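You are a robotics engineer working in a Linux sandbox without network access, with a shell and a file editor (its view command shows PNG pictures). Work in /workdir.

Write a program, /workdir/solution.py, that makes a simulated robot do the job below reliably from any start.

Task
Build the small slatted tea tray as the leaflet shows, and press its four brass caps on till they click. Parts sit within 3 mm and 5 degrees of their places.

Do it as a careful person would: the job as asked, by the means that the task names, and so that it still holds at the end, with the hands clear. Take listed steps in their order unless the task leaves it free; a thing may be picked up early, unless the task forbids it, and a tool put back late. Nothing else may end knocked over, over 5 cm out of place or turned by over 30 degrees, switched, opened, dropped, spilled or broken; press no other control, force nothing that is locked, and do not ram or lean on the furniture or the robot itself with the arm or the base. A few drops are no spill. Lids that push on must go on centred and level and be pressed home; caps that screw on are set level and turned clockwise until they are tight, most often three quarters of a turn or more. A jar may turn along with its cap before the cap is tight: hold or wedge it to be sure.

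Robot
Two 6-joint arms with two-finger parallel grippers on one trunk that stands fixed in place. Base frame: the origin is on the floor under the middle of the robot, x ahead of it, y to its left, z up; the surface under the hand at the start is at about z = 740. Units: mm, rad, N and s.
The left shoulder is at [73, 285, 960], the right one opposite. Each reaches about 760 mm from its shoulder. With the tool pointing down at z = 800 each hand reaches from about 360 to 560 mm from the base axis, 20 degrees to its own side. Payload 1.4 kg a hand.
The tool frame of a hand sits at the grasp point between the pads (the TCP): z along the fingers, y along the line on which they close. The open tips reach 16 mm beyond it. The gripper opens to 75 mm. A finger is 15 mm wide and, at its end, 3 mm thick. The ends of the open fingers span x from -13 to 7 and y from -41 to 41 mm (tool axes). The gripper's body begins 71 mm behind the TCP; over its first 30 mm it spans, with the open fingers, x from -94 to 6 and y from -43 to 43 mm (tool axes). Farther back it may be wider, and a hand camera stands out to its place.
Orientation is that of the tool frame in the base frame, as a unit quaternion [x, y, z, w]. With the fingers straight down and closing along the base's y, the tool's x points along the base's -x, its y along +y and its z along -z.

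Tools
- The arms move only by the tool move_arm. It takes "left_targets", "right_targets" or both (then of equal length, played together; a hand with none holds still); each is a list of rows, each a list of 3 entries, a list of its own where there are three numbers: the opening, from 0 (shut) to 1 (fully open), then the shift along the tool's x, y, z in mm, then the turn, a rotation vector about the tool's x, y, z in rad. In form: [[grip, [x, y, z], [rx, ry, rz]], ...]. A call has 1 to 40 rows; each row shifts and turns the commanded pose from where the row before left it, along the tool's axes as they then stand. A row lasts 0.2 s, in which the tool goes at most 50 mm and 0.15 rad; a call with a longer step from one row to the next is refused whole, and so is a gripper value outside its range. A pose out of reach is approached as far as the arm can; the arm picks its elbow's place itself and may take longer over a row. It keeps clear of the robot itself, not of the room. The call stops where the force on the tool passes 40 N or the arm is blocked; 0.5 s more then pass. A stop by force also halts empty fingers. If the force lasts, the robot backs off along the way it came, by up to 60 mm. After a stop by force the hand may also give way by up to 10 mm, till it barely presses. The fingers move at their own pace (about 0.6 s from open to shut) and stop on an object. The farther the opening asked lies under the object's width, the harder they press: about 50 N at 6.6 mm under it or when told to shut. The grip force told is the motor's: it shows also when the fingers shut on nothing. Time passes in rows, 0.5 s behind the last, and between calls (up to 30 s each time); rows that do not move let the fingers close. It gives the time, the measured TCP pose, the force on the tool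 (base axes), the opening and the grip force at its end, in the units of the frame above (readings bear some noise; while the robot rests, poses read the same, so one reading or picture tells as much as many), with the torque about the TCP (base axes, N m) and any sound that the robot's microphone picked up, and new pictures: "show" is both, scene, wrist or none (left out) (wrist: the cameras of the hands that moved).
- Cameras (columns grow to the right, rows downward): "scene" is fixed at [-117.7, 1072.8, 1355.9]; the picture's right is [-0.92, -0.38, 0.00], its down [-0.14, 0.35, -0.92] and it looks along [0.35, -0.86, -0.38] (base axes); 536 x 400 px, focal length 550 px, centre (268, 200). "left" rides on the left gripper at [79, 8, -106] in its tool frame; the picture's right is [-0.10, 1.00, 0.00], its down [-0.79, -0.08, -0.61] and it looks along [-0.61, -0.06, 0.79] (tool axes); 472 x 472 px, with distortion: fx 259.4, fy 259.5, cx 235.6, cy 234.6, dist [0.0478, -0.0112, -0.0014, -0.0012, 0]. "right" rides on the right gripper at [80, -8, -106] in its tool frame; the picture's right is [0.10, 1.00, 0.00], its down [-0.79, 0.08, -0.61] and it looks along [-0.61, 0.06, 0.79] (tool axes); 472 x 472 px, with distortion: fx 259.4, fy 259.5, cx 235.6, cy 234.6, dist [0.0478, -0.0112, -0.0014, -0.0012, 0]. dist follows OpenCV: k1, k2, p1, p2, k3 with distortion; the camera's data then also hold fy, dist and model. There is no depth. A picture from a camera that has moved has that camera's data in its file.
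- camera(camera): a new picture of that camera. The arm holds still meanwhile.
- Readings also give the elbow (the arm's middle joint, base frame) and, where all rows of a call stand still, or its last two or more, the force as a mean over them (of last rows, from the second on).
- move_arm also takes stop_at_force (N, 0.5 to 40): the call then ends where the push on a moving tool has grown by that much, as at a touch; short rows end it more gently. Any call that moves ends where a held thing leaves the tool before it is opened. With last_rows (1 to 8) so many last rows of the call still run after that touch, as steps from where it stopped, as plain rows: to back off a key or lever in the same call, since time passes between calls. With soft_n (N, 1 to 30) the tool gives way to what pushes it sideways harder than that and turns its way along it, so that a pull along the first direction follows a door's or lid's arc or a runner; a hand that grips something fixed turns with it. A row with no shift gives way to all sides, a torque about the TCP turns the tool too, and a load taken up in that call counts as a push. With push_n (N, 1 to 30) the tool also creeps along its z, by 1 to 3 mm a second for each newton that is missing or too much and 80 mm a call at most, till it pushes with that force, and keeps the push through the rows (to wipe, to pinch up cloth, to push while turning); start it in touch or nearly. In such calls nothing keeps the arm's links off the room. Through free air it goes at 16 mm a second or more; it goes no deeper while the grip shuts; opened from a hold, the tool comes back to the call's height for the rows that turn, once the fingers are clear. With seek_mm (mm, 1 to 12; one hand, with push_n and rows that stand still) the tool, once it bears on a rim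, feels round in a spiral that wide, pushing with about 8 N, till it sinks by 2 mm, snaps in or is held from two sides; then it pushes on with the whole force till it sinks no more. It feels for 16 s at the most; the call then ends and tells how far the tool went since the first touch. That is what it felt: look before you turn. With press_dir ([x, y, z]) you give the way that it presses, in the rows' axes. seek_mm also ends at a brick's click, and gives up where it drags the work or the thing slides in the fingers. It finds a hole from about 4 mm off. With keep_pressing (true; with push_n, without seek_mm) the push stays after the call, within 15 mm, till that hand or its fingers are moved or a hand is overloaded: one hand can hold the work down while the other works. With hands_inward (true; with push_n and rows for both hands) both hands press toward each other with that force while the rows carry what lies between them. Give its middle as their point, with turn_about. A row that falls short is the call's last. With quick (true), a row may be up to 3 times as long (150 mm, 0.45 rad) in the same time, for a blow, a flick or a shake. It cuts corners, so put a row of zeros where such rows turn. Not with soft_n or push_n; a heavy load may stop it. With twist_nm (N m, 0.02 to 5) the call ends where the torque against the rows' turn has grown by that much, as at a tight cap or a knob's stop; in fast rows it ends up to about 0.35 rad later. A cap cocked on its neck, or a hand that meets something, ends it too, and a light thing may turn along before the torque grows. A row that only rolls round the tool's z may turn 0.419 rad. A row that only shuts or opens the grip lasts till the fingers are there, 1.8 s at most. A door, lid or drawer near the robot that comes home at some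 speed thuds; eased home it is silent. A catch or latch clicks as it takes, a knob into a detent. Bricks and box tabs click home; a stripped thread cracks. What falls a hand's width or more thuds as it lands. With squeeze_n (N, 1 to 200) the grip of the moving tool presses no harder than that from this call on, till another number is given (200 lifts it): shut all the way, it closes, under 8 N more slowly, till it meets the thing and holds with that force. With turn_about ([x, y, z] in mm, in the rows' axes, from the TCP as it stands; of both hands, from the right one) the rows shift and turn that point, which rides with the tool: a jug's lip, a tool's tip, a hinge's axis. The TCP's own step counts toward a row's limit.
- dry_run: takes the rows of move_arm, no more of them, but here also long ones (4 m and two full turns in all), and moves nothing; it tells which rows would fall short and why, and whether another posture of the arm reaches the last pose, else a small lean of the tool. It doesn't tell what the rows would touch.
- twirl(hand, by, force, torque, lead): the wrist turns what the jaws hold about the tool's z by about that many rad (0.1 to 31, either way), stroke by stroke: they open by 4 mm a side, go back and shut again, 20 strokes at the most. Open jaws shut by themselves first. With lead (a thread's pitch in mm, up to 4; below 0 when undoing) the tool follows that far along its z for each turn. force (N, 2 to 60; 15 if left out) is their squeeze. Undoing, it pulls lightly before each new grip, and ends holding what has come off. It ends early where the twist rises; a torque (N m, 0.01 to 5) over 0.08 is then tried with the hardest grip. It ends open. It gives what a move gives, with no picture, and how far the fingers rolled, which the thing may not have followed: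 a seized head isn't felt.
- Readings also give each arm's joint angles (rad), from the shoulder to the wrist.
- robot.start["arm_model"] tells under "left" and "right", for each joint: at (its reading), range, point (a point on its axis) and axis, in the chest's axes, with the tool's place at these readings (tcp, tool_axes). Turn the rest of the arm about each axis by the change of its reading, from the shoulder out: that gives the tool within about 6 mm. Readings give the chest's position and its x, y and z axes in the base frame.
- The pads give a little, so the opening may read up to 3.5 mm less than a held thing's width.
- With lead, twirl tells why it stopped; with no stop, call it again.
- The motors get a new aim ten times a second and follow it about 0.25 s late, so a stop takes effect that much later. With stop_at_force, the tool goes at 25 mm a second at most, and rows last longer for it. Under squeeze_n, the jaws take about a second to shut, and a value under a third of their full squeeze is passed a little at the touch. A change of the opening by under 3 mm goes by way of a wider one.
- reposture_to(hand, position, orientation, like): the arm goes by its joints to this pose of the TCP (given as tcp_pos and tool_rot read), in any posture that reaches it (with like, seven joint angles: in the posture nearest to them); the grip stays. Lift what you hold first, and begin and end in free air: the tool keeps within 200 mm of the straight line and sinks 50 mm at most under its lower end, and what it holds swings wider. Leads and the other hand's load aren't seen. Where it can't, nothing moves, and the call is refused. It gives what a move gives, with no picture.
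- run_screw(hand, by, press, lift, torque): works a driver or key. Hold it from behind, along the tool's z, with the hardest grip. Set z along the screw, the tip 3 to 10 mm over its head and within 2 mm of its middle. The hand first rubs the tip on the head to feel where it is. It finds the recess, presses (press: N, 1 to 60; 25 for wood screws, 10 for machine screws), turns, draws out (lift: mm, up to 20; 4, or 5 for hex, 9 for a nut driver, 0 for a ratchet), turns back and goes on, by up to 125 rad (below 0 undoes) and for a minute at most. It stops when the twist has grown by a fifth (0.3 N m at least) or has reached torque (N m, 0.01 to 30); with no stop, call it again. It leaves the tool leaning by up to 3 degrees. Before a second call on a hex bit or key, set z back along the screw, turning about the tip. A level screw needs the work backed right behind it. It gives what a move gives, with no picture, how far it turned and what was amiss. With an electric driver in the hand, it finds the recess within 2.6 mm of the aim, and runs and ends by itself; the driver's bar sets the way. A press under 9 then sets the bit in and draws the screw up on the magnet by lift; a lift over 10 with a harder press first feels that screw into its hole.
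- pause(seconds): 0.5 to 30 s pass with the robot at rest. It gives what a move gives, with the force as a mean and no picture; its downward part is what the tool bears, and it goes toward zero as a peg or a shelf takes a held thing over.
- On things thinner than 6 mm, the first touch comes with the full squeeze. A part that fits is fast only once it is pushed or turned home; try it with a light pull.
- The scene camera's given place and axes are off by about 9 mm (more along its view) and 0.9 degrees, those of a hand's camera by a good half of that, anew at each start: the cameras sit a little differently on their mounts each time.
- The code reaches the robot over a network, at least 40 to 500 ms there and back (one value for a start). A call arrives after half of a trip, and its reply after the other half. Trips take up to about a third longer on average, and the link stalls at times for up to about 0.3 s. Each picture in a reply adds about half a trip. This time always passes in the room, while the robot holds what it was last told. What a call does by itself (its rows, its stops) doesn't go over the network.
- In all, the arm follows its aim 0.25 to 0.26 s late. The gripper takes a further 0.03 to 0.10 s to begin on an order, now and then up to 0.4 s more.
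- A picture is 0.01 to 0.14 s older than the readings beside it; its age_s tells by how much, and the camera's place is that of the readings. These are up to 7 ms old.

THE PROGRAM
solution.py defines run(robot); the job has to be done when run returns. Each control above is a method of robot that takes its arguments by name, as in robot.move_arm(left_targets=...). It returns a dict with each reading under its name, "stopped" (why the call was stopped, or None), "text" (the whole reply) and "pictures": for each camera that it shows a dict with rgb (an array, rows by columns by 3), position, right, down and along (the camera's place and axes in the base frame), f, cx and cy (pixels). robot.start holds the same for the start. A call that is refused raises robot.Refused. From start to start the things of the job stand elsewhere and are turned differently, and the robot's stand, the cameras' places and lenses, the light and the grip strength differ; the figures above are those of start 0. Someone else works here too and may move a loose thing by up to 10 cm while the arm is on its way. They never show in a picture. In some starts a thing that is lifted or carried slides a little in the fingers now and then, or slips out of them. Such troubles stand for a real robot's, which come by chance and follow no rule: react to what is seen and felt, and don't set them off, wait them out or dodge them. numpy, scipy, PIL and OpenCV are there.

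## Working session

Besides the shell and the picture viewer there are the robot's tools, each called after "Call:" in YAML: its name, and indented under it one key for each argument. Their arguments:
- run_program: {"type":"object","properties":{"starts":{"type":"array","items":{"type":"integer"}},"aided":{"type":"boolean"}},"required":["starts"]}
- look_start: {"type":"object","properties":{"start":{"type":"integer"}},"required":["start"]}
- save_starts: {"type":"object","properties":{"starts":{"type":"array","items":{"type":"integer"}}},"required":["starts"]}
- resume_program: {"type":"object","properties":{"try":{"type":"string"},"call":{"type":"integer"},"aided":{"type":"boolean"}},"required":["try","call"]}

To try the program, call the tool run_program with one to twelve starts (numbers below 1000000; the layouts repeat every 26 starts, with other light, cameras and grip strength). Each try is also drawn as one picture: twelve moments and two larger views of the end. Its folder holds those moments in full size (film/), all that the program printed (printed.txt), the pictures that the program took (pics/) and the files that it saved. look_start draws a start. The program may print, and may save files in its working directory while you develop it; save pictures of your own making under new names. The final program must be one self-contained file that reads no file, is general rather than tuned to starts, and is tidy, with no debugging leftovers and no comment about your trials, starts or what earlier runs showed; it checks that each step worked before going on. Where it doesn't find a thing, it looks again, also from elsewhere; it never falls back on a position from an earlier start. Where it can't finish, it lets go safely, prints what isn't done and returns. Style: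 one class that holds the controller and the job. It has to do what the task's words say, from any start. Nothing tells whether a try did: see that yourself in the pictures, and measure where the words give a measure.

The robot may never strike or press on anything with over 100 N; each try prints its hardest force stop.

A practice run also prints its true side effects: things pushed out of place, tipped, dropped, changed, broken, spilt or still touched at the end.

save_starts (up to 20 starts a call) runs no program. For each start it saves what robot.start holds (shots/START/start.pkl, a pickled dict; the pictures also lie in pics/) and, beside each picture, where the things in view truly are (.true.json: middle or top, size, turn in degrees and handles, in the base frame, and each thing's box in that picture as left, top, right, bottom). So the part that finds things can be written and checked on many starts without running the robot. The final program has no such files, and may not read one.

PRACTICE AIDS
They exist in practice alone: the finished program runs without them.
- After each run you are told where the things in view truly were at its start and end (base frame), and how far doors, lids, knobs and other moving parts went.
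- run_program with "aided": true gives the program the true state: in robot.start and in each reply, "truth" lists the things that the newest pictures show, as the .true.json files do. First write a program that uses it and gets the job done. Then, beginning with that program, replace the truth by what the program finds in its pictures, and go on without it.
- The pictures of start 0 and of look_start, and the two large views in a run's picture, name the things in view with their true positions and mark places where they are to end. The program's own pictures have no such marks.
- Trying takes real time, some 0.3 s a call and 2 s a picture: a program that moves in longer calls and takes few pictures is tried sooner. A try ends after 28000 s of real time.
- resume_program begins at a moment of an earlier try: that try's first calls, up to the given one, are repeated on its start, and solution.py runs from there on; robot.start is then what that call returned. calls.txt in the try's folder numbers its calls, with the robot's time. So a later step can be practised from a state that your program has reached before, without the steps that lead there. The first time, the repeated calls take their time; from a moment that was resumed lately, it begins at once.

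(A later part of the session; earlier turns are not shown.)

```bash
cd /workdir; cat src/a_geom.py src/b_shapes.py
```

```text
"""Builds the slatted tea tray: pan, bearers, slats, end rails and caps go into or onto the frame."""
from types import SimpleNamespace as Record

import cv2
import numpy as np

# ---------------------------------------------------------------- rigid motions (mm, rad)

X, Y, Z = np.eye(3)
DOWN = np.diag([-1.0, 1.0, -1.0])


def rotation(vector):
    return cv2.Rodrigues(np.asarray(vector, float))[0]


def skew(vector):
    x, y, z = vector
    return np.array([[0, -z, y], [z, 0, -x], [-y, x, 0]])


def spin(axis, angles):
    """The rotation about an axis by an angle, or by each of a stack of them."""
    cross, angles = skew(axis), np.asarray(angles)[..., None, None]
    return np.eye(3) + np.sin(angles) * cross + (1 - np.cos(angles)) * (cross @ cross)


def quaternion_matrix(quaternion):
    *axis, w = unit(np.asarray(quaternion, float))
    return np.eye(3) + 2 * w * skew(axis) + 2 * skew(axis) @ skew(axis)


def rotation_vector(matrix):
    sine = np.array([matrix[2, 1] - matrix[1, 2], matrix[0, 2] - matrix[2, 0], matrix[1, 0] - matrix[0, 1]]) / 2
    size, cosine = np.linalg.norm(sine), (np.trace(matrix) - 1) / 2
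    if size < 1e-4:
        return sine if cosine > 0 else cv2.Rodrigues(np.ascontiguousarray(matrix))[0].ravel()
    return sine * np.arctan2(size, cosine) / size


def pose(position=(0, 0, 0), matrix=None):
    result = np.eye(4)
    result[:3, 3] = position
    if matrix is not None:
        result[:3, :3] = matrix
    return result


def flat_pose(x, y, z, yaw=0.0):
    return pose((x, y, z), rotation(Z * yaw))


def inverse(motion):
    return pose(-motion[:3, :3].T @ motion[:3, 3], motion[:3, :3].T)


def from_step(step):
    return pose(step[:3], rotation(step[3:]))


def to_step(motion):
    return np.r_[motion[:3, 3], rotation_vector(motion[:3, :3])]


def apply(motion, points):
    return np.asarray(points) @ motion[:3, :3].T + motion[:3, 3]


def riding(motions, points):
    """Where some points are under each of a stack of motions."""
    return np.swapaxes(motions[..., :3, :3] @ points.T + motions[..., :3, 3:], -1, -2)


def raised(motion, height):
    return pose(Z * height) @ motion


def heading(motion):
    return np.arctan2(motion[1, 0], motion[0, 0])


def between(start, end, count):
    """Evenly spaced poses from one level pose to another."""
    turn = heading(inverse(start) @ end)
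    return np.array([flat_pose(*(start[:3, 3] + share * (end[:3, 3] - start[:3, 3])), heading(start) + share * turn)
                     for share in np.linspace(0, 1, count)])


def unit(vectors):
    return vectors / np.maximum(np.linalg.norm(vectors, axis=-1, keepdims=True), 1e-9)


def tool_attitude(yaw, lean=0.0, side=0.0):
    """Fingers down with the camera behind them as seen along yaw; then leant forward and sideways."""
    return rotation(Z * yaw) @ DOWN @ rotation(X * side) @ rotation(-Y * lean)


# ---------------------------------------------------------------- the arm

# Joints, counted alike on both arms: turret, shoulder, elbow, pitch, swing, roll.
SHOULDER_OUT, UPPER_ARM, WRIST_LINK = 20.0, 264.0, 73.9
FOREARM, FOREARM_BEND = np.hypot(245.0, 60.0), np.arctan2(245.0, 60.0) - np.pi / 2
WRIST_TO_TCP = np.array([44.0, 0.0, 166.3])
JOINT_LOW = np.array([-1.9, -1.5, 0.45, -1.53, -1.53, -2.06])
JOINT_HIGH = np.array([1.9, 2.06, 2.5, 1.53, 1.53, 2.06])


def forward(root, joints):
    """The tool's pose for one set of joint angles or a stack of them."""
    turret, shoulder, elbow, pitch, swing, roll = np.moveaxis(joints, -1, 0)
    links = np.array([shoulder, shoulder + elbow + FOREARM_BEND, shoulder + elbow + pitch])
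    out, up = [np.tensordot((UPPER_ARM, FOREARM, WRIST_LINK), wave(links), 1) for wave in (np.sin, np.cos)]
    wrist = np.stack([(SHOULDER_OUT + out) * np.cos(turret), (SHOULDER_OUT + out) * np.sin(turret), up], -1)
    tools = np.zeros(np.shape(turret) + (4, 4))
    tools[..., :3, :3] = spin(Z, turret) @ spin(Y, links[2] - np.pi) @ spin(X, swing) @ spin(Z, roll) @ DOWN
    tools[..., :3, 3], tools[..., 3, 3] = root + wrist + tools[..., :3, :3] @ WRIST_TO_TCP, 1
    return tools


def solve(root, tools):
    """Joint angles for one tool pose or a stack of them; an elbow under 0.24 marks a pose out of reach."""
    attitude = tools[..., :3, :3]
    wrist = tools[..., :3, 3] - attitude @ WRIST_TO_TCP - root
    turret = np.arctan2(wrist[..., 1], wrist[..., 0])
    c, s = np.cos(turret)[..., None], np.sin(turret)[..., None]
    turned = attitude @ DOWN
    first, third = c * turned[..., 0, :] + s * turned[..., 1, :], turned[..., 2, :]
    second = c * turned[..., 1, :] - s * turned[..., 0, :]
    hand = np.arctan2(first[..., 2], third[..., 2]) + np.pi
    swing = -np.arcsin(np.clip(second[..., 2], -1, 1))
    roll = np.arctan2(second[..., 0], second[..., 1])
    out = np.hypot(wrist[..., 0], wrist[..., 1]) - SHOULDER_OUT - WRIST_LINK * np.sin(hand)
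    up = wrist[..., 2] - WRIST_LINK * np.cos(hand)
    cosine = (out ** 2 + up ** 2 - UPPER_ARM ** 2 - FOREARM ** 2) / (2 * UPPER_ARM * FOREARM)
    bend = np.arccos(np.clip(cosine, -1, 1)) - np.maximum(cosine - 1, 0)
    shoulder = np.arctan2(out, up) - np.arctan2(FOREARM * np.sin(bend), UPPER_ARM + FOREARM * np.cos(bend))
    elbow = bend - FOREARM_BEND
    return np.stack([turret, shoulder, elbow, hand - shoulder - elbow, swing, roll], -1)


def joint_room(joints):
    """How far the joint nearest to a limit still is from it."""
    return np.minimum(joints - JOINT_LOW, JOINT_HIGH - joints).min(-1)


def reachable(joints):
    """The nearest joint angles within the limits; an arm that would have to be longer points the same way."""
    short = max(JOINT_LOW[2] + 0.04 - joints[2], 0)
    return np.clip(joints + short * np.array([0, -0.49, 1, -0.51, 0, 0]), JOINT_LOW + 0.04, JOINT_HIGH - 0.04)


def paced(corners, stride=40.0):
    """Rows of joint angles along a path through corners: eased in and out, no faster than the arm follows calmly."""
    corners = np.array(corners)
    tools = [forward(np.zeros(3), joints) for joints in corners]
    steps = np.array([to_step(inverse(a) @ b) for a, b in zip(tools, tools[1:])])
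    effort = np.max([np.abs(np.diff(corners, axis=0))[:, :4].max(1) / 0.1, np.linalg.norm(steps[:, :3], axis=1) / stride,
                     np.linalg.norm(steps[:, 3:], axis=1) / 0.125], 0)
    marks = np.r_[0, np.cumsum(effort + 1e-6)]
    count = int(marks[-1] + 2.5)
    speeds = np.minimum(np.minimum(np.arange(count) + 1, count - np.arange(count)) / 2.5, 1)
    reached = np.cumsum(speeds) / speeds.sum() * marks[-1]
    return list(np.stack([np.interp(reached, marks, angles) for angles in corners.T], 1))


# ---------------------------------------------------------------- shapes

# A shape is a table of short pieces of edge and some boxes that hide what lies behind them. A piece holds
# its bevel's axis (0:3), its direction (3:6), its outward direction (6:9), half the angle through which the
# surface turns there (9), the bevel's radius (10) and its length (11).
ROUND = np.pi / 2


def edge(start, end, outward, spread=np.pi / 4, bevel=0.6, spacing=5.0):
    start, end, outward = np.asarray(start, float), np.asarray(end, float), unit(np.asarray(outward, float))
    length = np.linalg.norm(end - start)
    count = max(1, int(length / spacing))
    points = start + np.outer((np.arange(count) + 0.5) / count, end - start)
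    if spread < ROUND:
        points -= outward * bevel / np.cos(spread)
    rest = np.r_[(end - start) / length, outward, spread, bevel, length / count]
    return np.c_[points, np.tile(rest, (count, 1))]


def face(corners, normal, **style):
    """The edges round a flat face; its corners run counter-clockwise about the normal, those of a hole clockwise."""
    corners = np.asarray(corners, float)
    return np.vstack([edge(a, b, normal + unit(np.cross(b - a, normal)), **style)
                      for a, b in zip(corners, np.roll(corners, -1, 0))])


def prism(corners, depth, **style):
    """The edges of the solid that lies behind a face by the vector depth."""
    corners, normal = np.asarray(corners, float), -unit(np.asarray(depth, float))
    pieces = [face(corners, normal, **style), face(corners[::-1] + depth, -normal, **style)]
    sides = unit(np.cross(np.roll(corners, -1, 0) - corners, normal))
    for corner, before, after in zip(corners, np.roll(sides, 1, 0), sides):
        turn = np.arctan2(np.cross(before, after) @ normal, before @ after)
        if turn > 0.1:
            pieces.append(edge(corner, corner + depth, before + after, turn / 2, **style))
    return np.vstack(pieces)


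def rectangle(half_x, half_y, z):
    return np.array([[half_x, half_y, z], [-half_x, half_y, z], [-half_x, -half_y, z], [half_x, -half_y, z]])


def circle(x, y, z, radius, count=12):
    angles = np.arange(count) * 2 * np.pi / count
    return [x, y, z] + radius / np.cos(np.pi / count) * np.c_[np.cos(angles), np.sin(angles), 0 * angles]


def rounded_rectangle(half_x, half_y, z, radius):
    angles = np.linspace(0, np.pi / 2, 4) + np.arange(4)[:, None] * np.pi / 2
    arcs = radius * np.stack([np.cos(angles), np.sin(angles), 0 * angles], -1)
    return (rectangle(half_x - radius, half_y - radius, z)[:, None] + arcs).reshape(-1, 3)


def shank(x, y, low, high, radius):
    return np.vstack([edge((x, y, low), (x, y, high), way, ROUND, radius, 2.5) for way in (X + 0.1 * Y, -X - 0.1 * Y)])


def lathe(profile, count=16):
    """The rings of a solid turned about z; its profile (radius, height) runs counter-clockwise round the material."""
    profile = np.asarray(profile, float)
    normals = unit(np.diff(profile, axis=0)[:, ::-1] * (1, -1))
    pieces = []
    for (radius, z), before, after in zip(profile[1:], normals, normals[1:]):
        corners, (out, up) = circle(0, 0, z, radius, count), unit(before + after)
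        pieces += [edge(a, b, unit((a + b) * (1, 1, 0)) * out + Z * up, np.arccos(before @ after) / 2, 0.1)
                   for a, b in zip(corners, np.roll(corners, -1, 0))]
    return np.vstack(pieces)


def box(x, y, z):
    return np.sort(np.array([x, y, z], float), 1).T


def box_corners(bounds):
    return np.array(np.meshgrid(*bounds.T)).reshape(3, -1).T


def make_shape(colour, pieces, boxes, axis=0 * Z, vivid=0.9):
    """A shape may be round about an axis; vivid is how much of its colour a picture shows along its outline."""
    return Record(colour=colour, pieces=np.vstack(pieces), boxes=np.reshape(boxes, (-1, 2, 3)), axis=axis, vivid=vivid)


def moved(shape, motion):
    """A shape after a motion that turns by right angles only."""
    pieces, matrix = shape.pieces.copy(), motion[:3, :3]
    pieces[:, :9] = np.c_[apply(motion, pieces[:, :3]), pieces[:, 3:6] @ matrix.T, pieces[:, 6:9] @ matrix.T]
    return make_shape(shape.colour, [pieces], np.sort(apply(motion, shape.boxes), 1), matrix @ shape.axis, shape.vivid)


SIGNS = [(1, 1), (-1, 1), (-1, -1), (1, -1)]
RIM_HEIGHT, PIN_HEIGHT, PIN_X, PIN_Y, POCKET_X, SLAT_PITCH = 46.0, 66.0, 107.0, 52.0, 60.0, 21.0


def frame_shape():
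    side = [(100, 64), (65.5, 64), (65.5, 70), (54.5, 70), (54.5, 64), (-54.5, 64), (-54.5, 70), (-65.5, 70),
            (-65.5, 64), (-100, 64)]
    opening = np.c_[np.r_[side, -np.array(side)], np.full(20, RIM_HEIGHT)]
    pieces = [face(outline, normal, bevel=0.35, spacing=7.0) for outline, normal in (
        (rectangle(114, 76, RIM_HEIGHT), Z), (rectangle(114, 76, 24)[::-1], -Z), (rectangle(112, 73.8, 5.5)[::-1], -Z))]
    pieces.append(face(opening[::-1], Z, bevel=0.35))
    boxes = [box((-111.5, 111.5), (-73.5, 73.5), (6.5, 24))]
    for sign in (1, -1):
        boxes += [box((100 * sign, 114 * sign), (-76, 76), (24, RIM_HEIGHT)),
                  box((-114, 114), (70 * sign, 76 * sign), (24, RIM_HEIGHT))]
        boxes += [box(span, (64 * sign, 70 * sign), (24, RIM_HEIGHT)) for span in ((-100, -66), (-54, 54), (66, 100))]
    for a, b in SIGNS:
        pieces += [edge((114 * a, 76 * b, 24), (114 * a, 76 * b, RIM_HEIGHT), (a, b, 0), bevel=2.5, spacing=7.0),
                   shank(PIN_X * a, PIN_Y * b, RIM_HEIGHT + 2, PIN_HEIGHT - 1.2, 2.9),
                   face(circle(PIN_X * a, PIN_Y * b, PIN_HEIGHT, 2.9, 6), Z, bevel=1.3)]
        boxes.append(box((PIN_X * a - 2.3, PIN_X * a + 2.3), (PIN_Y * b - 2.3, PIN_Y * b + 2.3), (24, PIN_HEIGHT - 1)))
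    return make_shape('red', pieces, boxes, vivid=0.75)


def finger_shape(width):
    front = [(5.94, 2.68, 13.57), (6.17, 7.46, -14.1), (6.1, 23.0, -51.4)]
    back = [(5.01, 0.19, 14.3), (-8.42, -0.19, 11.41), (-60.0, 2.65, -47.8)]
    pieces = []
    for sign in (1, -1):
        outer, inner = [(np.array(line) + Y * width / 2) * (1, sign, 1) for line in (front, back)]
        pieces += [edge(a, b, Y * sign, ROUND, 0.0, 3.0) for a, b in zip(outer, outer[1:])]
        pieces.append(edge(inner[0], outer[0], Z + X, ROUND, 0.0, 1.2))
        if width > 30:
            pieces += [edge(a, b, -Y * sign, ROUND, 0.0, 4.0) for a, b in zip(inner, inner[1:])]
    return make_shape('black', pieces, [])


def pan_shape():
    rim = rounded_rectangle(98.5, 62.5, 14.5, 8)
    boxes = [box((-25, 25), (-6, 6), (0, 23)), box((-96, 96), (-60, 60), (0.5, 6))]
    for sign in (1, -1):
        boxes += [box((-93, 93), (59 * sign, 62 * sign), (0.5, 14)), box((95 * sign, 98 * sign), (-57, 57), (0.5, 14))]
    return make_shape('black', [face(rim, Z, spacing=8.0), face(rim[::-1] - 14.5 * Z, -Z, spacing=8.0),
                                prism(rectangle(24.8, 5.8, 23), -Z * 18, spacing=3.0)], boxes)


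def bearer_shape():
    profile, boxes = [(-69.5, 0), (69.5, 0)], [box((-69.5, 69.5), (-5, 5), (0, 9))]
    notches = (2.5 - np.arange(6)) * SLAT_PITCH
    for high, low in zip(np.r_[69.5, notches - 7.5], np.r_[notches + 7.5, -69.5]):
        profile += [(high, 9), (high, 16.5), (high - 1.5, 18), (low + 1.5, 18), (low, 16.5), (low, 9)]
        boxes.append(box((low + 0.3, high - 0.3), (-5, 5), (0, 17.3)))
    corners = np.insert(np.array(profile[:2] + profile[3:-1]), 1, -5, axis=1)
    return make_shape('tan', [prism(corners, Y * 10, bevel=0.2, spacing=2.0)], boxes)


def rail_shape():
    holes = [face(circle(x, 0, 12, 3.45, 10)[::-1], Z, bevel=0.2) for x in (PIN_Y, -PIN_Y)]
    return make_shape('red', [prism(rectangle(76, 12, 12), -Z * 12, bevel=0.75, spacing=4.0)] + holes,
                      [box((-76, 76), (-12, 12), (0, 12))])


def slat_shape():
    return make_shape('red', [prism(rectangle(99, 7, 14), -Z * 14, bevel=0.8, spacing=4.0)],
                      [box((-99, 99), (-7, 7), (0, 14))])


def cap_shape():
    profile = [(3.75, 5), (3.75, 0), (6.9, 0), (8, 1.1), (8, 10.2), (6.2, 12.6), (3.5, 13.55), (0, 14)]
    return make_shape('brass', [lathe(profile), shank(0, 0, 1.1, 10.2, 8.0)], [box((-5.5, 5.5), (-5.5, 5.5), (0.5, 12.5))],
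                      Z, 0.55)


SHAPES = {'frame': frame_shape(), 'pan': pan_shape(), 'bearer': bearer_shape(), 'slat': slat_shape(),
          'rail': rail_shape(), 'cap': cap_shape()}
SIZES = {'frame': (228, 152, 46), 'pan': (197, 125, 23), 'bearer': (139, 10, 18), 'slat': (198, 14, 14),
         'rail': (152, 24, 12), 'cap': (16, 16, 14),
         'fallen bearer': (139, 18, 10), 'fallen cap': (14, 16, 16), 'upturned cap': (16, 16, 14)}
BOARD = (330, 230, 8)

# A part that lies the wrong way counts as a kind of its own. A quarter turn makes it the next kind, which is given
# here with its pose in the axes of the former.
TURNED = {'fallen bearer': ('bearer', pose((0, -9, 5), rotation(-X * ROUND))),
          'fallen cap': ('cap', pose((-7, 0, 8), rotation(Y * ROUND))),
          'upturned cap': ('fallen cap', pose((-8, 0, 7), rotation(Y * ROUND)))}
for lie, (righted, quarter_turn) in TURNED.items():
    SHAPES[lie] = moved(SHAPES[righted], quarter_turn)
```

```bash
cd /workdir; cat src/c_vision.py
```

```text
# ---------------------------------------------------------------- pictures

IMAGE = ('image', 0)
SWELL = 0.4


def project(lens, points):
    depth = np.maximum(points[..., 2], 1.0)
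    x, y = points[..., 0] / depth, points[..., 1] / depth
    k1, k2, p1, p2, k3 = lens.dist
    square = np.minimum(x * x + y * y, 2.5)
    gain = 1 + square * (k1 + square * (k2 + square * k3))
    return np.stack([lens.fx * (x * gain + 2 * p1 * x * y + p2 * (square + 2 * x * x)) + lens.cx,
                     lens.fy * (y * gain + p1 * (square + 2 * y * y) + 2 * p2 * x * y) + lens.cy], -1)


def rays(lens, pixels):
    matrix = np.array([[lens.fx, 0, lens.cx], [0, lens.fy, lens.cy], [0, 0, 1]])
    flat = cv2.undistortPoints(np.asarray(pixels, np.float64).reshape(-1, 1, 2), matrix, lens.dist).reshape(-1, 2)
    return np.c_[flat, np.ones(len(flat))]


def sample(image, pixels):
    """The image's values at an array of pixel positions with two leading axes."""
    pixels = pixels.astype(np.float32)
    return cv2.remap(image, pixels[..., 0], pixels[..., 1], cv2.INTER_LINEAR, borderMode=cv2.BORDER_REPLICATE)


def ramp(values, low, high):
    return np.clip((values - low) / (high - low), 0, 1)


def blurred(image, sigma):
    return cv2.GaussianBlur(image, (0, 0), sigma)


def balanced(rgb):
    """The picture without its colour cast; the gripper's grey body, always in view, is the reference."""
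    rows, columns = rgb.shape[:2]
    grey = rgb[int(rows * 0.81):int(rows * 0.91), int(columns * 0.38):int(columns * 0.62)].reshape(-1, 3).mean(0) + 2
    return (rgb * np.clip(grey[1] / grey, 0.8, 1.25)).astype(np.float32)


def colour_maps(image):
    """For each colour of the work, how far each pixel is of it (0 to 1); brightness counts against the table's."""
    red, green, blue = np.log(blurred(image, 0.6) + 6).transpose(2, 0, 1)
    warm, yellow = red - green, green - blue
    table = ramp(warm, -0.03, -0.08) * ramp(yellow, 0.0, 0.05)
    bare = green[table > 0.9]
    lit = green - (np.percentile(bare, 60) if len(bare) > 3000 else np.median(green[-60:-30, 190:280]) + 0.8)
    reddish = ramp(warm - 0.2 * yellow, 0.08, 0.26) * ramp(warm, 0.15, 0.32)
    neutral = ramp(np.hypot(warm, yellow), 0.14, 0.07)
    return {'red': reddish, 'green': table,
            'tan': ramp(yellow, 0.14, 0.26) * ramp(warm, -0.02, 0.06) * ramp(warm - 0.2 * yellow, 0.26, 0.16),
            'brass': ramp(yellow, 0.35, 0.6) * ramp(warm, -0.02, 0.05) * ramp(warm - 0.2 * yellow, 0.2, 0.1),
            'pale': neutral * ramp(lit, -0.5, -0.3),
            'black': neutral * ramp(lit, -0.1, -0.3)}


def edge_maps(image):
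    """Edge strength (0 to 1) across each of eight directions."""
    smooth = np.sqrt(blurred(image, 0.8) + 8)
    across, down = cv2.Sobel(smooth, cv2.CV_32F, 1, 0), cv2.Sobel(smooth, cv2.CV_32F, 0, 1)
    xx, yy, xy = [cv2.transform(product, np.ones((1, 3))) for product in (across * across, down * down, across * down)]
    angles = np.arange(8) * np.pi / 8
    strengths = [cv2.sqrt(np.abs(xx * float(c * c) + yy * float(s * s) + xy * float(2 * c * s)))
                 for c, s in zip(np.cos(angles), np.sin(angles))]
    strengths = [np.maximum(strength - strengths[index - 4], 0) for index, strength in enumerate(strengths)]
    return [strength / (strength + 3) for strength in strengths]


def gripper_mask(lens, size, mount, width, margin):
    """True where the hand does not hide the room."""
    mask = np.ones(size, np.uint8)
    tip = [(6, 0, 14.3), (6, 2.7, 13.6), (-8.4, 0, 11.6)]
    knee = [(6.2, 0, -14), (6.2, 7.5, -14), (-30.5, 1, -14), (-30.5, 6, -14)]
    base = [(6.1, 1, -62), (6.1, 27.5, -62), (-72, 3, -62), (-72, 20, -62)]
    solids = [(np.array(a + b) + Y * width / 2) * (1, sign, 1) for a, b in ((tip, knee), (knee, base)) for sign in (1, -1)]
    for solid in solids:
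        pixels = project(lens, apply(inverse(mount), solid))
        cv2.fillConvexPoly(mask, cv2.convexHull(np.round(pixels).astype(np.int32)), 0)
    mask[int(project(lens, apply(inverse(mount), (6, 0, -56)))[1]):] = 0
    return cv2.erode(mask, np.ones((2 * margin + 1,) * 2, np.uint8), borderValue=0) > 0


def picture_layers(view, key):
    """A view's balanced image, or its colour or edge maps blurred to a scale; they are made when first needed."""
    if key not in view.layers:
        name, scale = key
        if scale:
            sharp = picture_layers(view, (name, 0))
            view.layers[key] = np.array([blurred(layer, scale) for layer in sharp]) if name == 'edges' else blurred(sharp, scale)
        elif name == 'image':
            view.layers[key] = balanced(view.rgb)
        elif name == 'edges':
            view.layers[key] = edge_maps(picture_layers(view, IMAGE))
        else:
            view.layers.update({(colour, 0): layer for colour, layer in colour_maps(picture_layers(view, IMAGE)).items()})
    return view.layers[key]


def hidden(points, eye, boxes):
    """Which points have one of the boxes between them and the eye."""
    if not len(boxes):
        return np.zeros(len(points), bool)
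    towards = eye - points
    towards = np.where(np.abs(towards) < 1e-6, 1e-6, towards)
    cuts = (boxes[None] - points[:, None, None]) / towards[:, None, None]
    enter, leave = cuts.min(2).max(2), cuts.max(2).min(2)
    return ((enter < leave) & (leave > 0) & (enter < 1)).any(1)


def visible_edges(view, shape, place, blockers=()):
    """The pieces of a shape that a view shows when the shape lies at place (camera axes).

    Blockers are other things, as pairs of their place in the shape's axes and their boxes.
    """
    pieces, eye = shape.pieces, inverse(place)[:3, 3]
    along, outward, spread = pieces[:, 3:6], pieces[:, 6:9], pieces[:, 9]
    sideways = unit(np.cross(along, eye - pieces[:, :3]))
    sideways *= np.where(np.sum(sideways * outward, 1) < 0, -1, 1)[:, None]
    outline = np.sum(sideways * outward, 1) >= np.cos(spread) - 1e-9
    crease = ~outline & (np.sum((eye - pieces[:, :3]) * outward, 1) > 0) & (spread > 0.6)
    bulge = np.where(outline[:, None], sideways, outward)
    points = pieces[:, :3] + bulge * pieces[:, 10:11]
    probes = points + bulge * 0.8
    inside = apply(place, points)
    pixels = project(view.lens, inside)
    rows, columns = view.free.shape
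    keep = (outline | crease) & (inside[:, 2] > 25) & (np.abs(inside[:, :2]).max(1) < 1.3 * inside[:, 2])
    keep &= view.free[np.clip(pixels[:, 1], 0, rows - 1).astype(int), np.clip(pixels[:, 0], 0, columns - 1).astype(int)]
    keep[keep] = ~hidden(probes[keep], eye, shape.boxes)
    for where, boxes in blockers:
        back = inverse(where)
        keep[keep] = ~hidden(apply(back, probes[keep]), apply(back, eye), boxes)
    points, pixels, inside = points[keep], pixels[keep], inside[keep]
    shifts = np.stack([project(view.lens, inside + 0.1 * axis) - pixels for axis in place[:3, :3].T], -1) * 10
    tangent = np.einsum('nij,nj->ni', shifts, along[keep])
    normal = unit(tangent[:, ::-1] * (1, -1))
    normal *= np.where(np.einsum('ni,nij,nj->n', normal, shifts, sideways[keep]) < 0, -1, 1)[:, None]
    weight = np.minimum(np.linalg.norm(tangent, axis=1) * pieces[keep, 11] / 4, 1) * np.where(outline[keep], 1, 0.3)
    return Record(pixels=pixels, normal=normal, outline=outline[keep], weight=weight, points=points,
                  motion=np.concatenate([shifts, np.cross(points[:, None], shifts)], -1))


def match_scores(view, shape, edges, steps, scale):
    """How well the edges, moved by each of the steps, lie on the picture's edges and colour borders."""
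    rows, columns = view.free.shape
    moved = steps.astype(np.float32) @ edges.motion.transpose(2, 1, 0).reshape(6, -1).astype(np.float32)
    x, y = np.split(moved + edges.pixels.T.ravel().astype(np.float32), 2, 1)
    direction = np.round(np.arctan2(edges.normal[:, 1], edges.normal[:, 0]) * 8 / np.pi).astype(int) % 8
    stack = picture_layers(view, ('edges', scale)).reshape(-1, columns)
    found = cv2.remap(stack, x, np.clip(y, 0, rows - 1) + (direction * rows).astype(np.float32), cv2.INTER_NEAREST)
    scores = found @ edges.weight.astype(np.float32)
    colour = picture_layers(view, (shape.colour, scale))
    dx, dy = (edges.normal.T * (1 + scale)).astype(np.float32)
    inner, outer = [cv2.remap(colour, x + sign * dx, y + sign * dy, cv2.INTER_NEAREST, borderMode=cv2.BORDER_REPLICATE)
                    for sign in (-1, 1)]
    return (scores + (inner - 0.7 * outer) @ (edges.weight * edges.outline).astype(np.float32)) / edges.weight.sum()


def search(view, shape, place, doubt, blockers, seed):
    """The best match among many poses drawn from the doubt (a covariance of steps in the shape's axes)."""
    random = np.random.default_rng(seed)
    root = np.linalg.cholesky(doubt)
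    edges = visible_edges(view, shape, place, blockers)
    if len(edges.weight) < 6:
        return place
    edges = Record(**{name: values[::len(values) // 400 + 1] for name, values in vars(edges).items()})
    across = np.einsum('ni,nij->nj', edges.normal, edges.motion) @ root
    _, sizes, axes = np.linalg.svd(across * np.sqrt(edges.weight / edges.weight.sum())[:, None], full_matrices=False)
    basis = axes @ root.T
    crowd = np.zeros((1, 6))
    scales = [scale for scale in (6.0, 3.0, 1.6) if scale < sizes[0] * 0.8] + [0.8]
    for number, scale in enumerate(scales + [0.8]):
        fine = 0.5 if number == len(scales) else 1.0
        spread = np.full(6, 1.3) if number == 0 else np.minimum(fine * 0.6 * scale / np.maximum(sizes, 1e-6), 0.5)
        count = 4000 if number == 0 else 1500
        crowd = np.r_[crowd, crowd[random.integers(len(crowd), size=count)] + random.normal(size=(count, 6)) * spread]
        scores = match_scores(view, shape, edges, crowd @ basis, scale) - 0.003 * np.sum(crowd ** 2, 1)
        crowd = crowd[np.argsort(-scores)[:30]]
    return place @ from_step(crowd[0] @ basis)


def edge_offsets(view, edges, reach):
    """For each piece, how far out the nearest clear edge of the picture lies (px), and how clear it is."""
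    spots = np.arange(-reach - 1.5, reach + 1.51, 0.5)
    tangent = edges.normal[:, ::-1] * (1, -1)
    line = edges.pixels[:, None] + spots[None, :, None] * edges.normal[:, None]
    profile = sum(sample(picture_layers(view, IMAGE), line + shift * tangent[:, None]) for shift in (-1.2, 0, 1.2)) / 3
    profile = (profile[:, 2:] + 2 * profile[:, 1:-1] + profile[:, :-2]) / 4
    slope = np.linalg.norm(profile[:, 2:] - profile[:, :-2], axis=2)
    spots, middle = spots[3:-3], slope[:, 1:-1]
    peaks = (middle >= slope[:, 2:]) & (middle > slope[:, :-2])
    merit = np.where(peaks, middle * np.exp(-0.5 * (spots / (0.6 * reach)) ** 2), 0)
    best, index = merit.argmax(1), np.arange(len(merit))
    before, at, after = slope[index, best], slope[index, best + 1], slope[index, best + 2]
    offsets = spots[best] + 0.25 * np.clip((before - after) / np.minimum(before - 2 * at + after, -1e-6), -1, 1)
    return offsets, np.where(merit.max(1) > 0, ramp(at, 2.5, 10), 0)


def refine(view, shape, place, guess, doubt, blockers):
    """Draws the shape's edges onto those of the picture; gives its place, the doubt left and the match's merit.

    Blur and glare make an outline look swollen or shrunk; that is a seventh unknown, lest it be taken for distance.
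    """
    prior, swell = np.linalg.inv(doubt), 0.0
    for reach in (3.0, 2.5, 2.0, 1.5, 1.5):
        edges = visible_edges(view, shape, place, blockers)
        if len(edges.weight) < 6:
            return Record(place=guess, doubt=doubt, knowledge=0 * prior, seen=0.0, support=0.0, colour=0.0, merit=0.0)
        offsets, clear = edge_offsets(view, edges, reach)
        across = np.c_[np.einsum('ni,nij->nj', edges.normal, edges.motion), edges.outline]
        strayed, step = to_step(inverse(guess) @ place), np.r_[np.zeros(6), swell]
        for tolerance in (reach, reach / 2, reach / 3):
            left = offsets - across @ step
            weight = edges.weight * clear / (1 + (left / tolerance) ** 2) ** 2 / 0.5 ** 2
            normal = across.T @ (across * weight[:, None])
            normal[:6, :6] += prior
            normal[6, 6] += SWELL ** -2
            step = np.linalg.solve(normal, across.T @ (weight * offsets) - np.r_[prior @ strayed, 0])
        place, swell = place @ from_step(step[:6]), step[6]
    outline = edges.weight * edges.outline
    share = outline / max(outline.sum(), 1)
    colour = share @ sample(picture_layers(view, (shape.colour, 0)), (edges.pixels - 1.8 * edges.normal)[None])[0]
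    support, doubt = share @ (clear * (np.abs(left) < 0.8)), np.linalg.inv(normal)[:6, :6]
    return Record(place=place, doubt=doubt, knowledge=np.linalg.inv(doubt) - prior, seen=outline.sum(), swell=swell,
                  support=support, colour=colour, merit=(2 * support + min(colour / shape.vivid, 1)) / 3)


def fit(view, shape, guess, doubts, blockers=()):
    """Finds a shape near a guess, both in the camera's axes. A poor match is searched for again under the next doubt."""
    telling = np.r_[1, 1, 1, 1 - np.abs(shape.axis)]
    best, bar = None, -1
    for number, doubt in enumerate(doubts):
        doubt, found = doubt * np.outer(telling, telling) + 1e-9 * np.eye(6), Record(place=guess)
        for seed, share in enumerate((1, 0.2)):
            place = search(view, shape, found.place, doubt * share, blockers, 2 * number + seed)
            found = refine(view, shape, place, guess, doubt, blockers)
            if found.merit - 0.06 * number > bar:
                best, bar = found, found.merit - 0.06 * number
            if best.merit > 0.9:
                break
        if best.merit > 0.9:
            break
    view.layers = {}
    return best


def silhouette(view, thing):
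    """The pixels that a thing takes up in a view."""
    points = apply(inverse(view.camera) @ thing.place, np.vstack([thing.shape.pieces[:, :3], *map(box_corners, thing.shape.boxes)]))
    pixels = project(view.lens, points[np.abs(points[:, :2]).max(1) < 1.4 * points[:, 2]])
    mask = np.zeros(view.free.shape, np.uint8)
    if len(pixels):
        cv2.fillConvexPoly(mask, cv2.convexHull(np.round(pixels).astype(np.int32)), 1)
    return cv2.dilate(mask, np.ones((5, 5), np.uint8)) > 0


def dome_shown(view, place):
    """How much of a cap's dome, if one were at this place, shows as brass (0 to 1)."""
    ring = apply(inverse(view.camera) @ place, circle(0, 0, 13.1, 4.5, 16))
    shown = picture_layers(view, ('brass', 0)) * view.free
    return sample(shown, project(view.lens, ring)[None]).mean() * (np.abs(ring[:, :2]).max() < ring[0, 2])


def evidence(view, kind, place):
    """How much a view speaks for a thing lying so: its edges must be there, and a cap's hole must be dark."""
    shape = SHAPES[kind]
    edges = visible_edges(view, shape, place)
    if len(edges.weight) < 6:
        return 0.0
    offsets, clear = edge_offsets(view, edges, 1.5)
    total = (edges.weight / np.where(edges.outline, 1, 0.3)) @ (clear * np.exp(-2 * offsets ** 2) - 0.5)
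    while kind in TURNED:
        kind, place = TURNED[kind][0], place @ TURNED[kind][1]
    facing = place[:3, 2] @ unit(place[:3, 3])
    if kind == 'cap' and facing > 0.3:
        rings = apply(place, [circle(0, 0, 0, radius) for radius in (2.0, 6.0)])
        hole, rim = np.log(sample(picture_layers(view, IMAGE), project(view.lens, rings))[..., 0] + 8)
        total += 12 * facing * (min(np.percentile(rim, 30) - np.median(hole), 1) - 0.35)
    return total


def doubt_of(shift, turn):
    """A covariance of steps from spreads in mm and in degrees."""
    return np.diag(np.r_[np.broadcast_to(shift, 3), np.radians(np.broadcast_to(turn, 3))] ** 2)


def loose_doubt(kind):
    """How well the place of a loose part is known before a close look."""
    return doubt_of((5, 4, 3), (1.5, 2, min(520 / SIZES[kind][0], 12)))


def make_thing(kind, place):
    return Record(kind=kind, place=place, shape=SHAPES[kind], doubt=loose_doubt(kind), score=0.0, moves=0, sure=False)


def carry(motion):
    """The matrix that turns a small step in the inner axes of a motion into one in its outer axes."""
    matrix = motion[:3, :3]
    return np.block([[matrix, skew(motion[:3, 3]) @ matrix], [np.zeros((3, 3)), matrix]])


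def carried(doubt, motion):
    matrix = carry(motion)
    return matrix @ doubt @ matrix.T


# ---------------------------------------------------------------- maps of the table

CELL = 2.0
COLOURS = ('red', 'green', 'tan', 'brass', 'pale', 'black')


def table_map(views, height, low, high):
    """The colour maps of several views, laid onto a level plane and averaged; near, steep views count most."""
    x, y = np.meshgrid(np.arange(low[0], high[0], CELL), np.arange(low[1], high[1], CELL))
    points = np.stack([x, y, np.full_like(x, height)], -1).astype(np.float32)
    sums = {colour: np.zeros(x.shape, np.float32) for colour in COLOURS}
    total = np.zeros(x.shape, np.float32)
    for view in views:
        inside = apply(inverse(view.camera).astype(np.float32), points)
        pixels = project(view.lens, inside)
        weight = sample(view.free.astype(np.float32), pixels) * (np.abs(inside[..., :2]).max(-1) < 1.3 * inside[..., 2])
        distance = np.linalg.norm(inside, axis=-1)
        weight *= ((view.camera[2, 3] - height) / distance) ** 4 * (300 / distance) ** 2
        total += weight
        layers = colour_maps(balanced(view.rgb))
        for colour in COLOURS:
            sums[colour] += weight * sample(layers[colour], pixels)
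    return Record(low=np.array(low, float), seen=total > 1e-3,
                  layers={colour: layer / np.maximum(total, 1e-3) for colour, layer in sums.items()})


def footprint(length, width, yaw, reach):
    """A turned rectangle as a kernel that reaches so many mm from its middle."""
    x, y = np.meshgrid(*[np.arange(-int(reach / CELL), int(reach / CELL) + 1) * CELL] * 2)
    along, across = x * np.cos(yaw) + y * np.sin(yaw), y * np.cos(yaw) - x * np.sin(yaw)
    return (ramp(length / 2 - np.abs(along), -CELL / 2, CELL / 2)
            * ramp(width / 2 - np.abs(across), -CELL / 2, CELL / 2)).astype(np.float32)


def patch_kernel(length, width, border, yaw):
    """Rewards a layer inside a rectangle and punishes it round about."""
    reach = np.hypot(length, width) / 2 + border
    inner = footprint(length, width, yaw, reach)
    sides = footprint(length, width + 2 * border, yaw, reach) - footprint(length, width + border, yaw, reach)
    ends = footprint(length + 2 * border, width, yaw, reach) - footprint(length + border, width, yaw, reach)
    return inner / inner.sum() - 0.7 * sides / sides.sum() - 0.3 * ends / ends.sum()


def covered(ground, place, length, width):
    """The cells of a map under a rectangle."""
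    mask = np.zeros(ground.seen.shape, np.uint8)
    corners = (apply(place, rectangle(length / 2, width / 2, 0))[:, :2] - ground.low) / CELL
    cv2.fillConvexPoly(mask, np.round(corners).astype(np.int32), 1)
    return mask > 0


def find_patches(ground, layer, length, width, border, count):
    """The places (x, y, yaw) where a layer best shows a rectangle of this size, the best first."""
    turns = 1 if length == width else 36 if 50 < width < 200 else 60
    best, best_yaw = np.full(layer.shape, -1, np.float32), np.zeros(layer.shape)
    for yaw in np.arange(turns) * np.pi / turns:
        score = cv2.filter2D(layer.astype(np.float32), -1, patch_kernel(length, width, border, yaw), borderType=cv2.BORDER_CONSTANT)
        best_yaw[score > best] = yaw
        best = np.maximum(best, score)
    patches = []
    while len(patches) < count and best.max() > 0.2:
        index = np.unravel_index(best.argmax(), best.shape)
        x, y = ground.low + CELL * np.array(index[::-1])
        patches.append((x, y, best_yaw[index]))
        best[covered(ground, flat_pose(x, y, 0, best_yaw[index]), 1.7 * length + 6, 1.7 * width + 4)] = -1
    return patches


def disc(diameter):
    return cv2.getStructuringElement(cv2.MORPH_ELLIPSE, (int(diameter / CELL) | 1,) * 2)


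def table_top(ground):
    green = cv2.morphologyEx((ground.layers['green'] > 0.6).astype(np.uint8), cv2.MORPH_OPEN, disc(14))
    return cv2.fillConvexPoly(np.zeros_like(green), cv2.convexHull(cv2.findNonZero(green)), 1) > 0


def lay_of_land(ground, known):
    """Adds to a map where the boards are, and how high the things that are no parts may rise.

    Such things, like the leaflet, are taken to lean back from the robot.
    """
    ground.boards = np.zeros_like(ground.table)
    boardlike = (0.6 - 0.6 * ground.layers['green'] + 0.4 * ground.layers['pale']) * ground.table
    for x, y, yaw in find_patches(ground, boardlike, *BOARD[:2], 20, 2):
        ground.boards |= covered(ground, flat_pose(x, y, 0, yaw), *BOARD[:2])
    other = ground.table & ground.seen & (ground.layers['green'] < 0.5) & (cv2.dilate(ground.boards.astype(np.uint8), disc(20)) == 0)
    for thing in known:
        length, width, height = SIZES[thing.kind]
        other &= ~covered(ground, thing.place, length + height, width + height)
    ground.other = cv2.morphologyEx(other.astype(np.uint8), cv2.MORPH_OPEN, disc(70)) > 0
    ground.rise = np.minimum(np.cumsum(cv2.dilate(ground.other.astype(np.uint8), disc(24)), 1) * CELL * 2.2, 290)


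def blocked_cells(ground, known):
    """Where nothing may be put down even when the known things are gone."""
    coloured = sum(ground.layers[colour] for colour in ('red', 'tan', 'brass')) > 0.5
    for thing in known:
        length, width, height = SIZES[thing.kind]
        coloured &= ~covered(ground, thing.place, length + height + 8, width + height + 8)
    return coloured | ground.other | (ground.rise > 0) | ~ground.table | ~ground.seen


def ends_shown(ground, part):
    """How clearly a red bar ends where it should (0 to 1); that tells a rail from a piece of a slat."""
    ends = np.outer(SIZES[part.kind][0] / 2 + np.array([-16, -10, 10, 16]), X)
    return min(cells(ground, ground.layers['red'], apply(part.place, ends * sign)) @ (0.5, 0.5, -0.5, -0.5) for sign in (1, -1))


def best_views(views, kind, place):
    """The views that show a part, those first that show all of it from near and steeply."""
    length, _, height = SIZES[kind]
    line = apply(place, np.linspace((-length / 2, 0, height / 2), (length / 2, 0, height / 2), 9))

    def merit(view):
        inside = apply(inverse(view.camera), line)
        shown = sample(view.free.astype(np.float32), project(view.lens, inside)[None])[0] > 0.5
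        shown &= (inside[:, 2] > 40) & (np.abs(inside[:, :2]).max(1) < 1.3 * inside[:, 2])
        return shown.mean() ** 2 * (1 + shown[::8].sum()) * (view.camera[2, 3] - place[2, 3]) / (inside[4] @ inside[4])

    return sorted([view for view in views if merit(view) > 0], key=merit, reverse=True)


def overlap(first, second):
    """Whether much of one part's middle line lies within the other, so that they cannot both be there."""
    def share(one, other):
        line = np.outer(np.linspace(-0.5, 0.5, 11) * SIZES[one.kind][0], X)
        inside = np.abs(apply(inverse(other.place) @ one.place, line)[:, :2]) < np.array(SIZES[other.kind][:2]) / 2 + 3
        return inside.all(1).mean()

    return max(share(first, second), share(second, first)) > 0.3


def cells(ground, layer, points):
    """A layer's values under some points."""
    index = np.round((points[..., :2] - ground.low) / CELL).astype(int)
    return layer[np.clip(index[..., 1], 0, layer.shape[0] - 1), np.clip(index[..., 0], 0, layer.shape[1] - 1)]


# ---------------------------------------------------------------- calibration

# The errors of one hand: six joint offsets, a step from the camera's given place to its true one, and a shift
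# and a tilt of the arm's root. Offsets in the wrist are taken to turn the tool at rest without shifting it.
HAND_SPREAD = np.r_[0.008, 0.008, 0.008, 0.05, 0.03, 0.05, 4, 4, 6, np.radians([0.6] * 3), 2.5, 2.5, 2, 0.007, 0.005]
WRIST_SHIFT = np.array([[-240.0, 0, 0], [0, 166.0, -44.0], [44.0, 0, 0]])
UNKNOWNS = len(HAND_SPREAD)
MODEL_DOUBT = doubt_of(0.8, 0.2)


def true_root(hand, errors):
    return pose(hand.root + errors[12:15] - WRIST_SHIFT @ errors[3:6], rotation((*errors[15:17], 0)))


def tool_pose(hand, joints, errors=None):
    errors = hand.errors if errors is None else errors
    return true_root(hand, errors) @ forward(np.zeros(3), joints + errors[:6])


def joints_for(hand, tools):
    return solve(np.zeros(3), inverse(true_root(hand, hand.errors)) @ tools) - hand.errors[:6]


def mount_pose(hand, errors=None):
    return hand.given_mount @ from_step((hand.errors if errors is None else errors)[6:12])


def camera_pose(hand, joints, errors=None):
    return tool_pose(hand, joints, errors) @ mount_pose(hand, errors)


def slopes(function, values):
    """A function's value and its derivatives."""
    value = function(values)
    return value, np.stack([(function(values + 1e-5 * step) - value) / 1e-5 for step in np.eye(len(values))], 1)


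def weigh(knowledge, doubt):
    """What is left of a fit's knowledge when a further doubt is added."""
    return knowledge @ np.linalg.inv(np.eye(6) + doubt @ knowledge)


def expected_place(sighting, unknowns):
    """Where the camera should see the tool or the frame, given its hand's errors and the frame's x, y, z, yaw."""
    if sighting.stay is None:
        return inverse(mount_pose(sighting.hand, unknowns))
    return inverse(camera_pose(sighting.hand, sighting.joints, unknowns)) @ flat_pose(*unknowns[UNKNOWNS:])


def unknowns_of(sighting):
    """Which of all unknowns (each hand's errors, the table's height, x, y, yaw of each stay) a sighting tells of."""
    own = np.arange(UNKNOWNS) + UNKNOWNS * sighting.hand.number
    if sighting.stay is None:
        return own
    first = 2 * UNKNOWNS + 1 + 3 * sighting.stay
    return np.r_[own, first, first + 1, 2 * UNKNOWNS, first + 2]


def adjust(sightings, values, middle, spread):
    """Fits all unknowns to sightings of the fingers and of the frame; gives them and their covariance."""
    for round_ in range(3):
        normal, pull = np.diag(spread ** -2.0), (middle - values) / spread ** 2
        for sighting in sightings:
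            index, back = unknowns_of(sighting), inverse(sighting.place)
            off, matrix = slopes(lambda unknowns: to_step(back @ expected_place(sighting, unknowns)), values[index])
            sighting.misfit = off @ sighting.knowledge @ off
            weighted = matrix.T @ sighting.knowledge / (1 + (sighting.misfit / 30 if round_ else 0))
            normal[np.ix_(index, index)] += weighted @ matrix
            pull[index] -= weighted @ off
        values = values + np.linalg.solve(normal, pull)
    return values, np.linalg.inv(normal)
```

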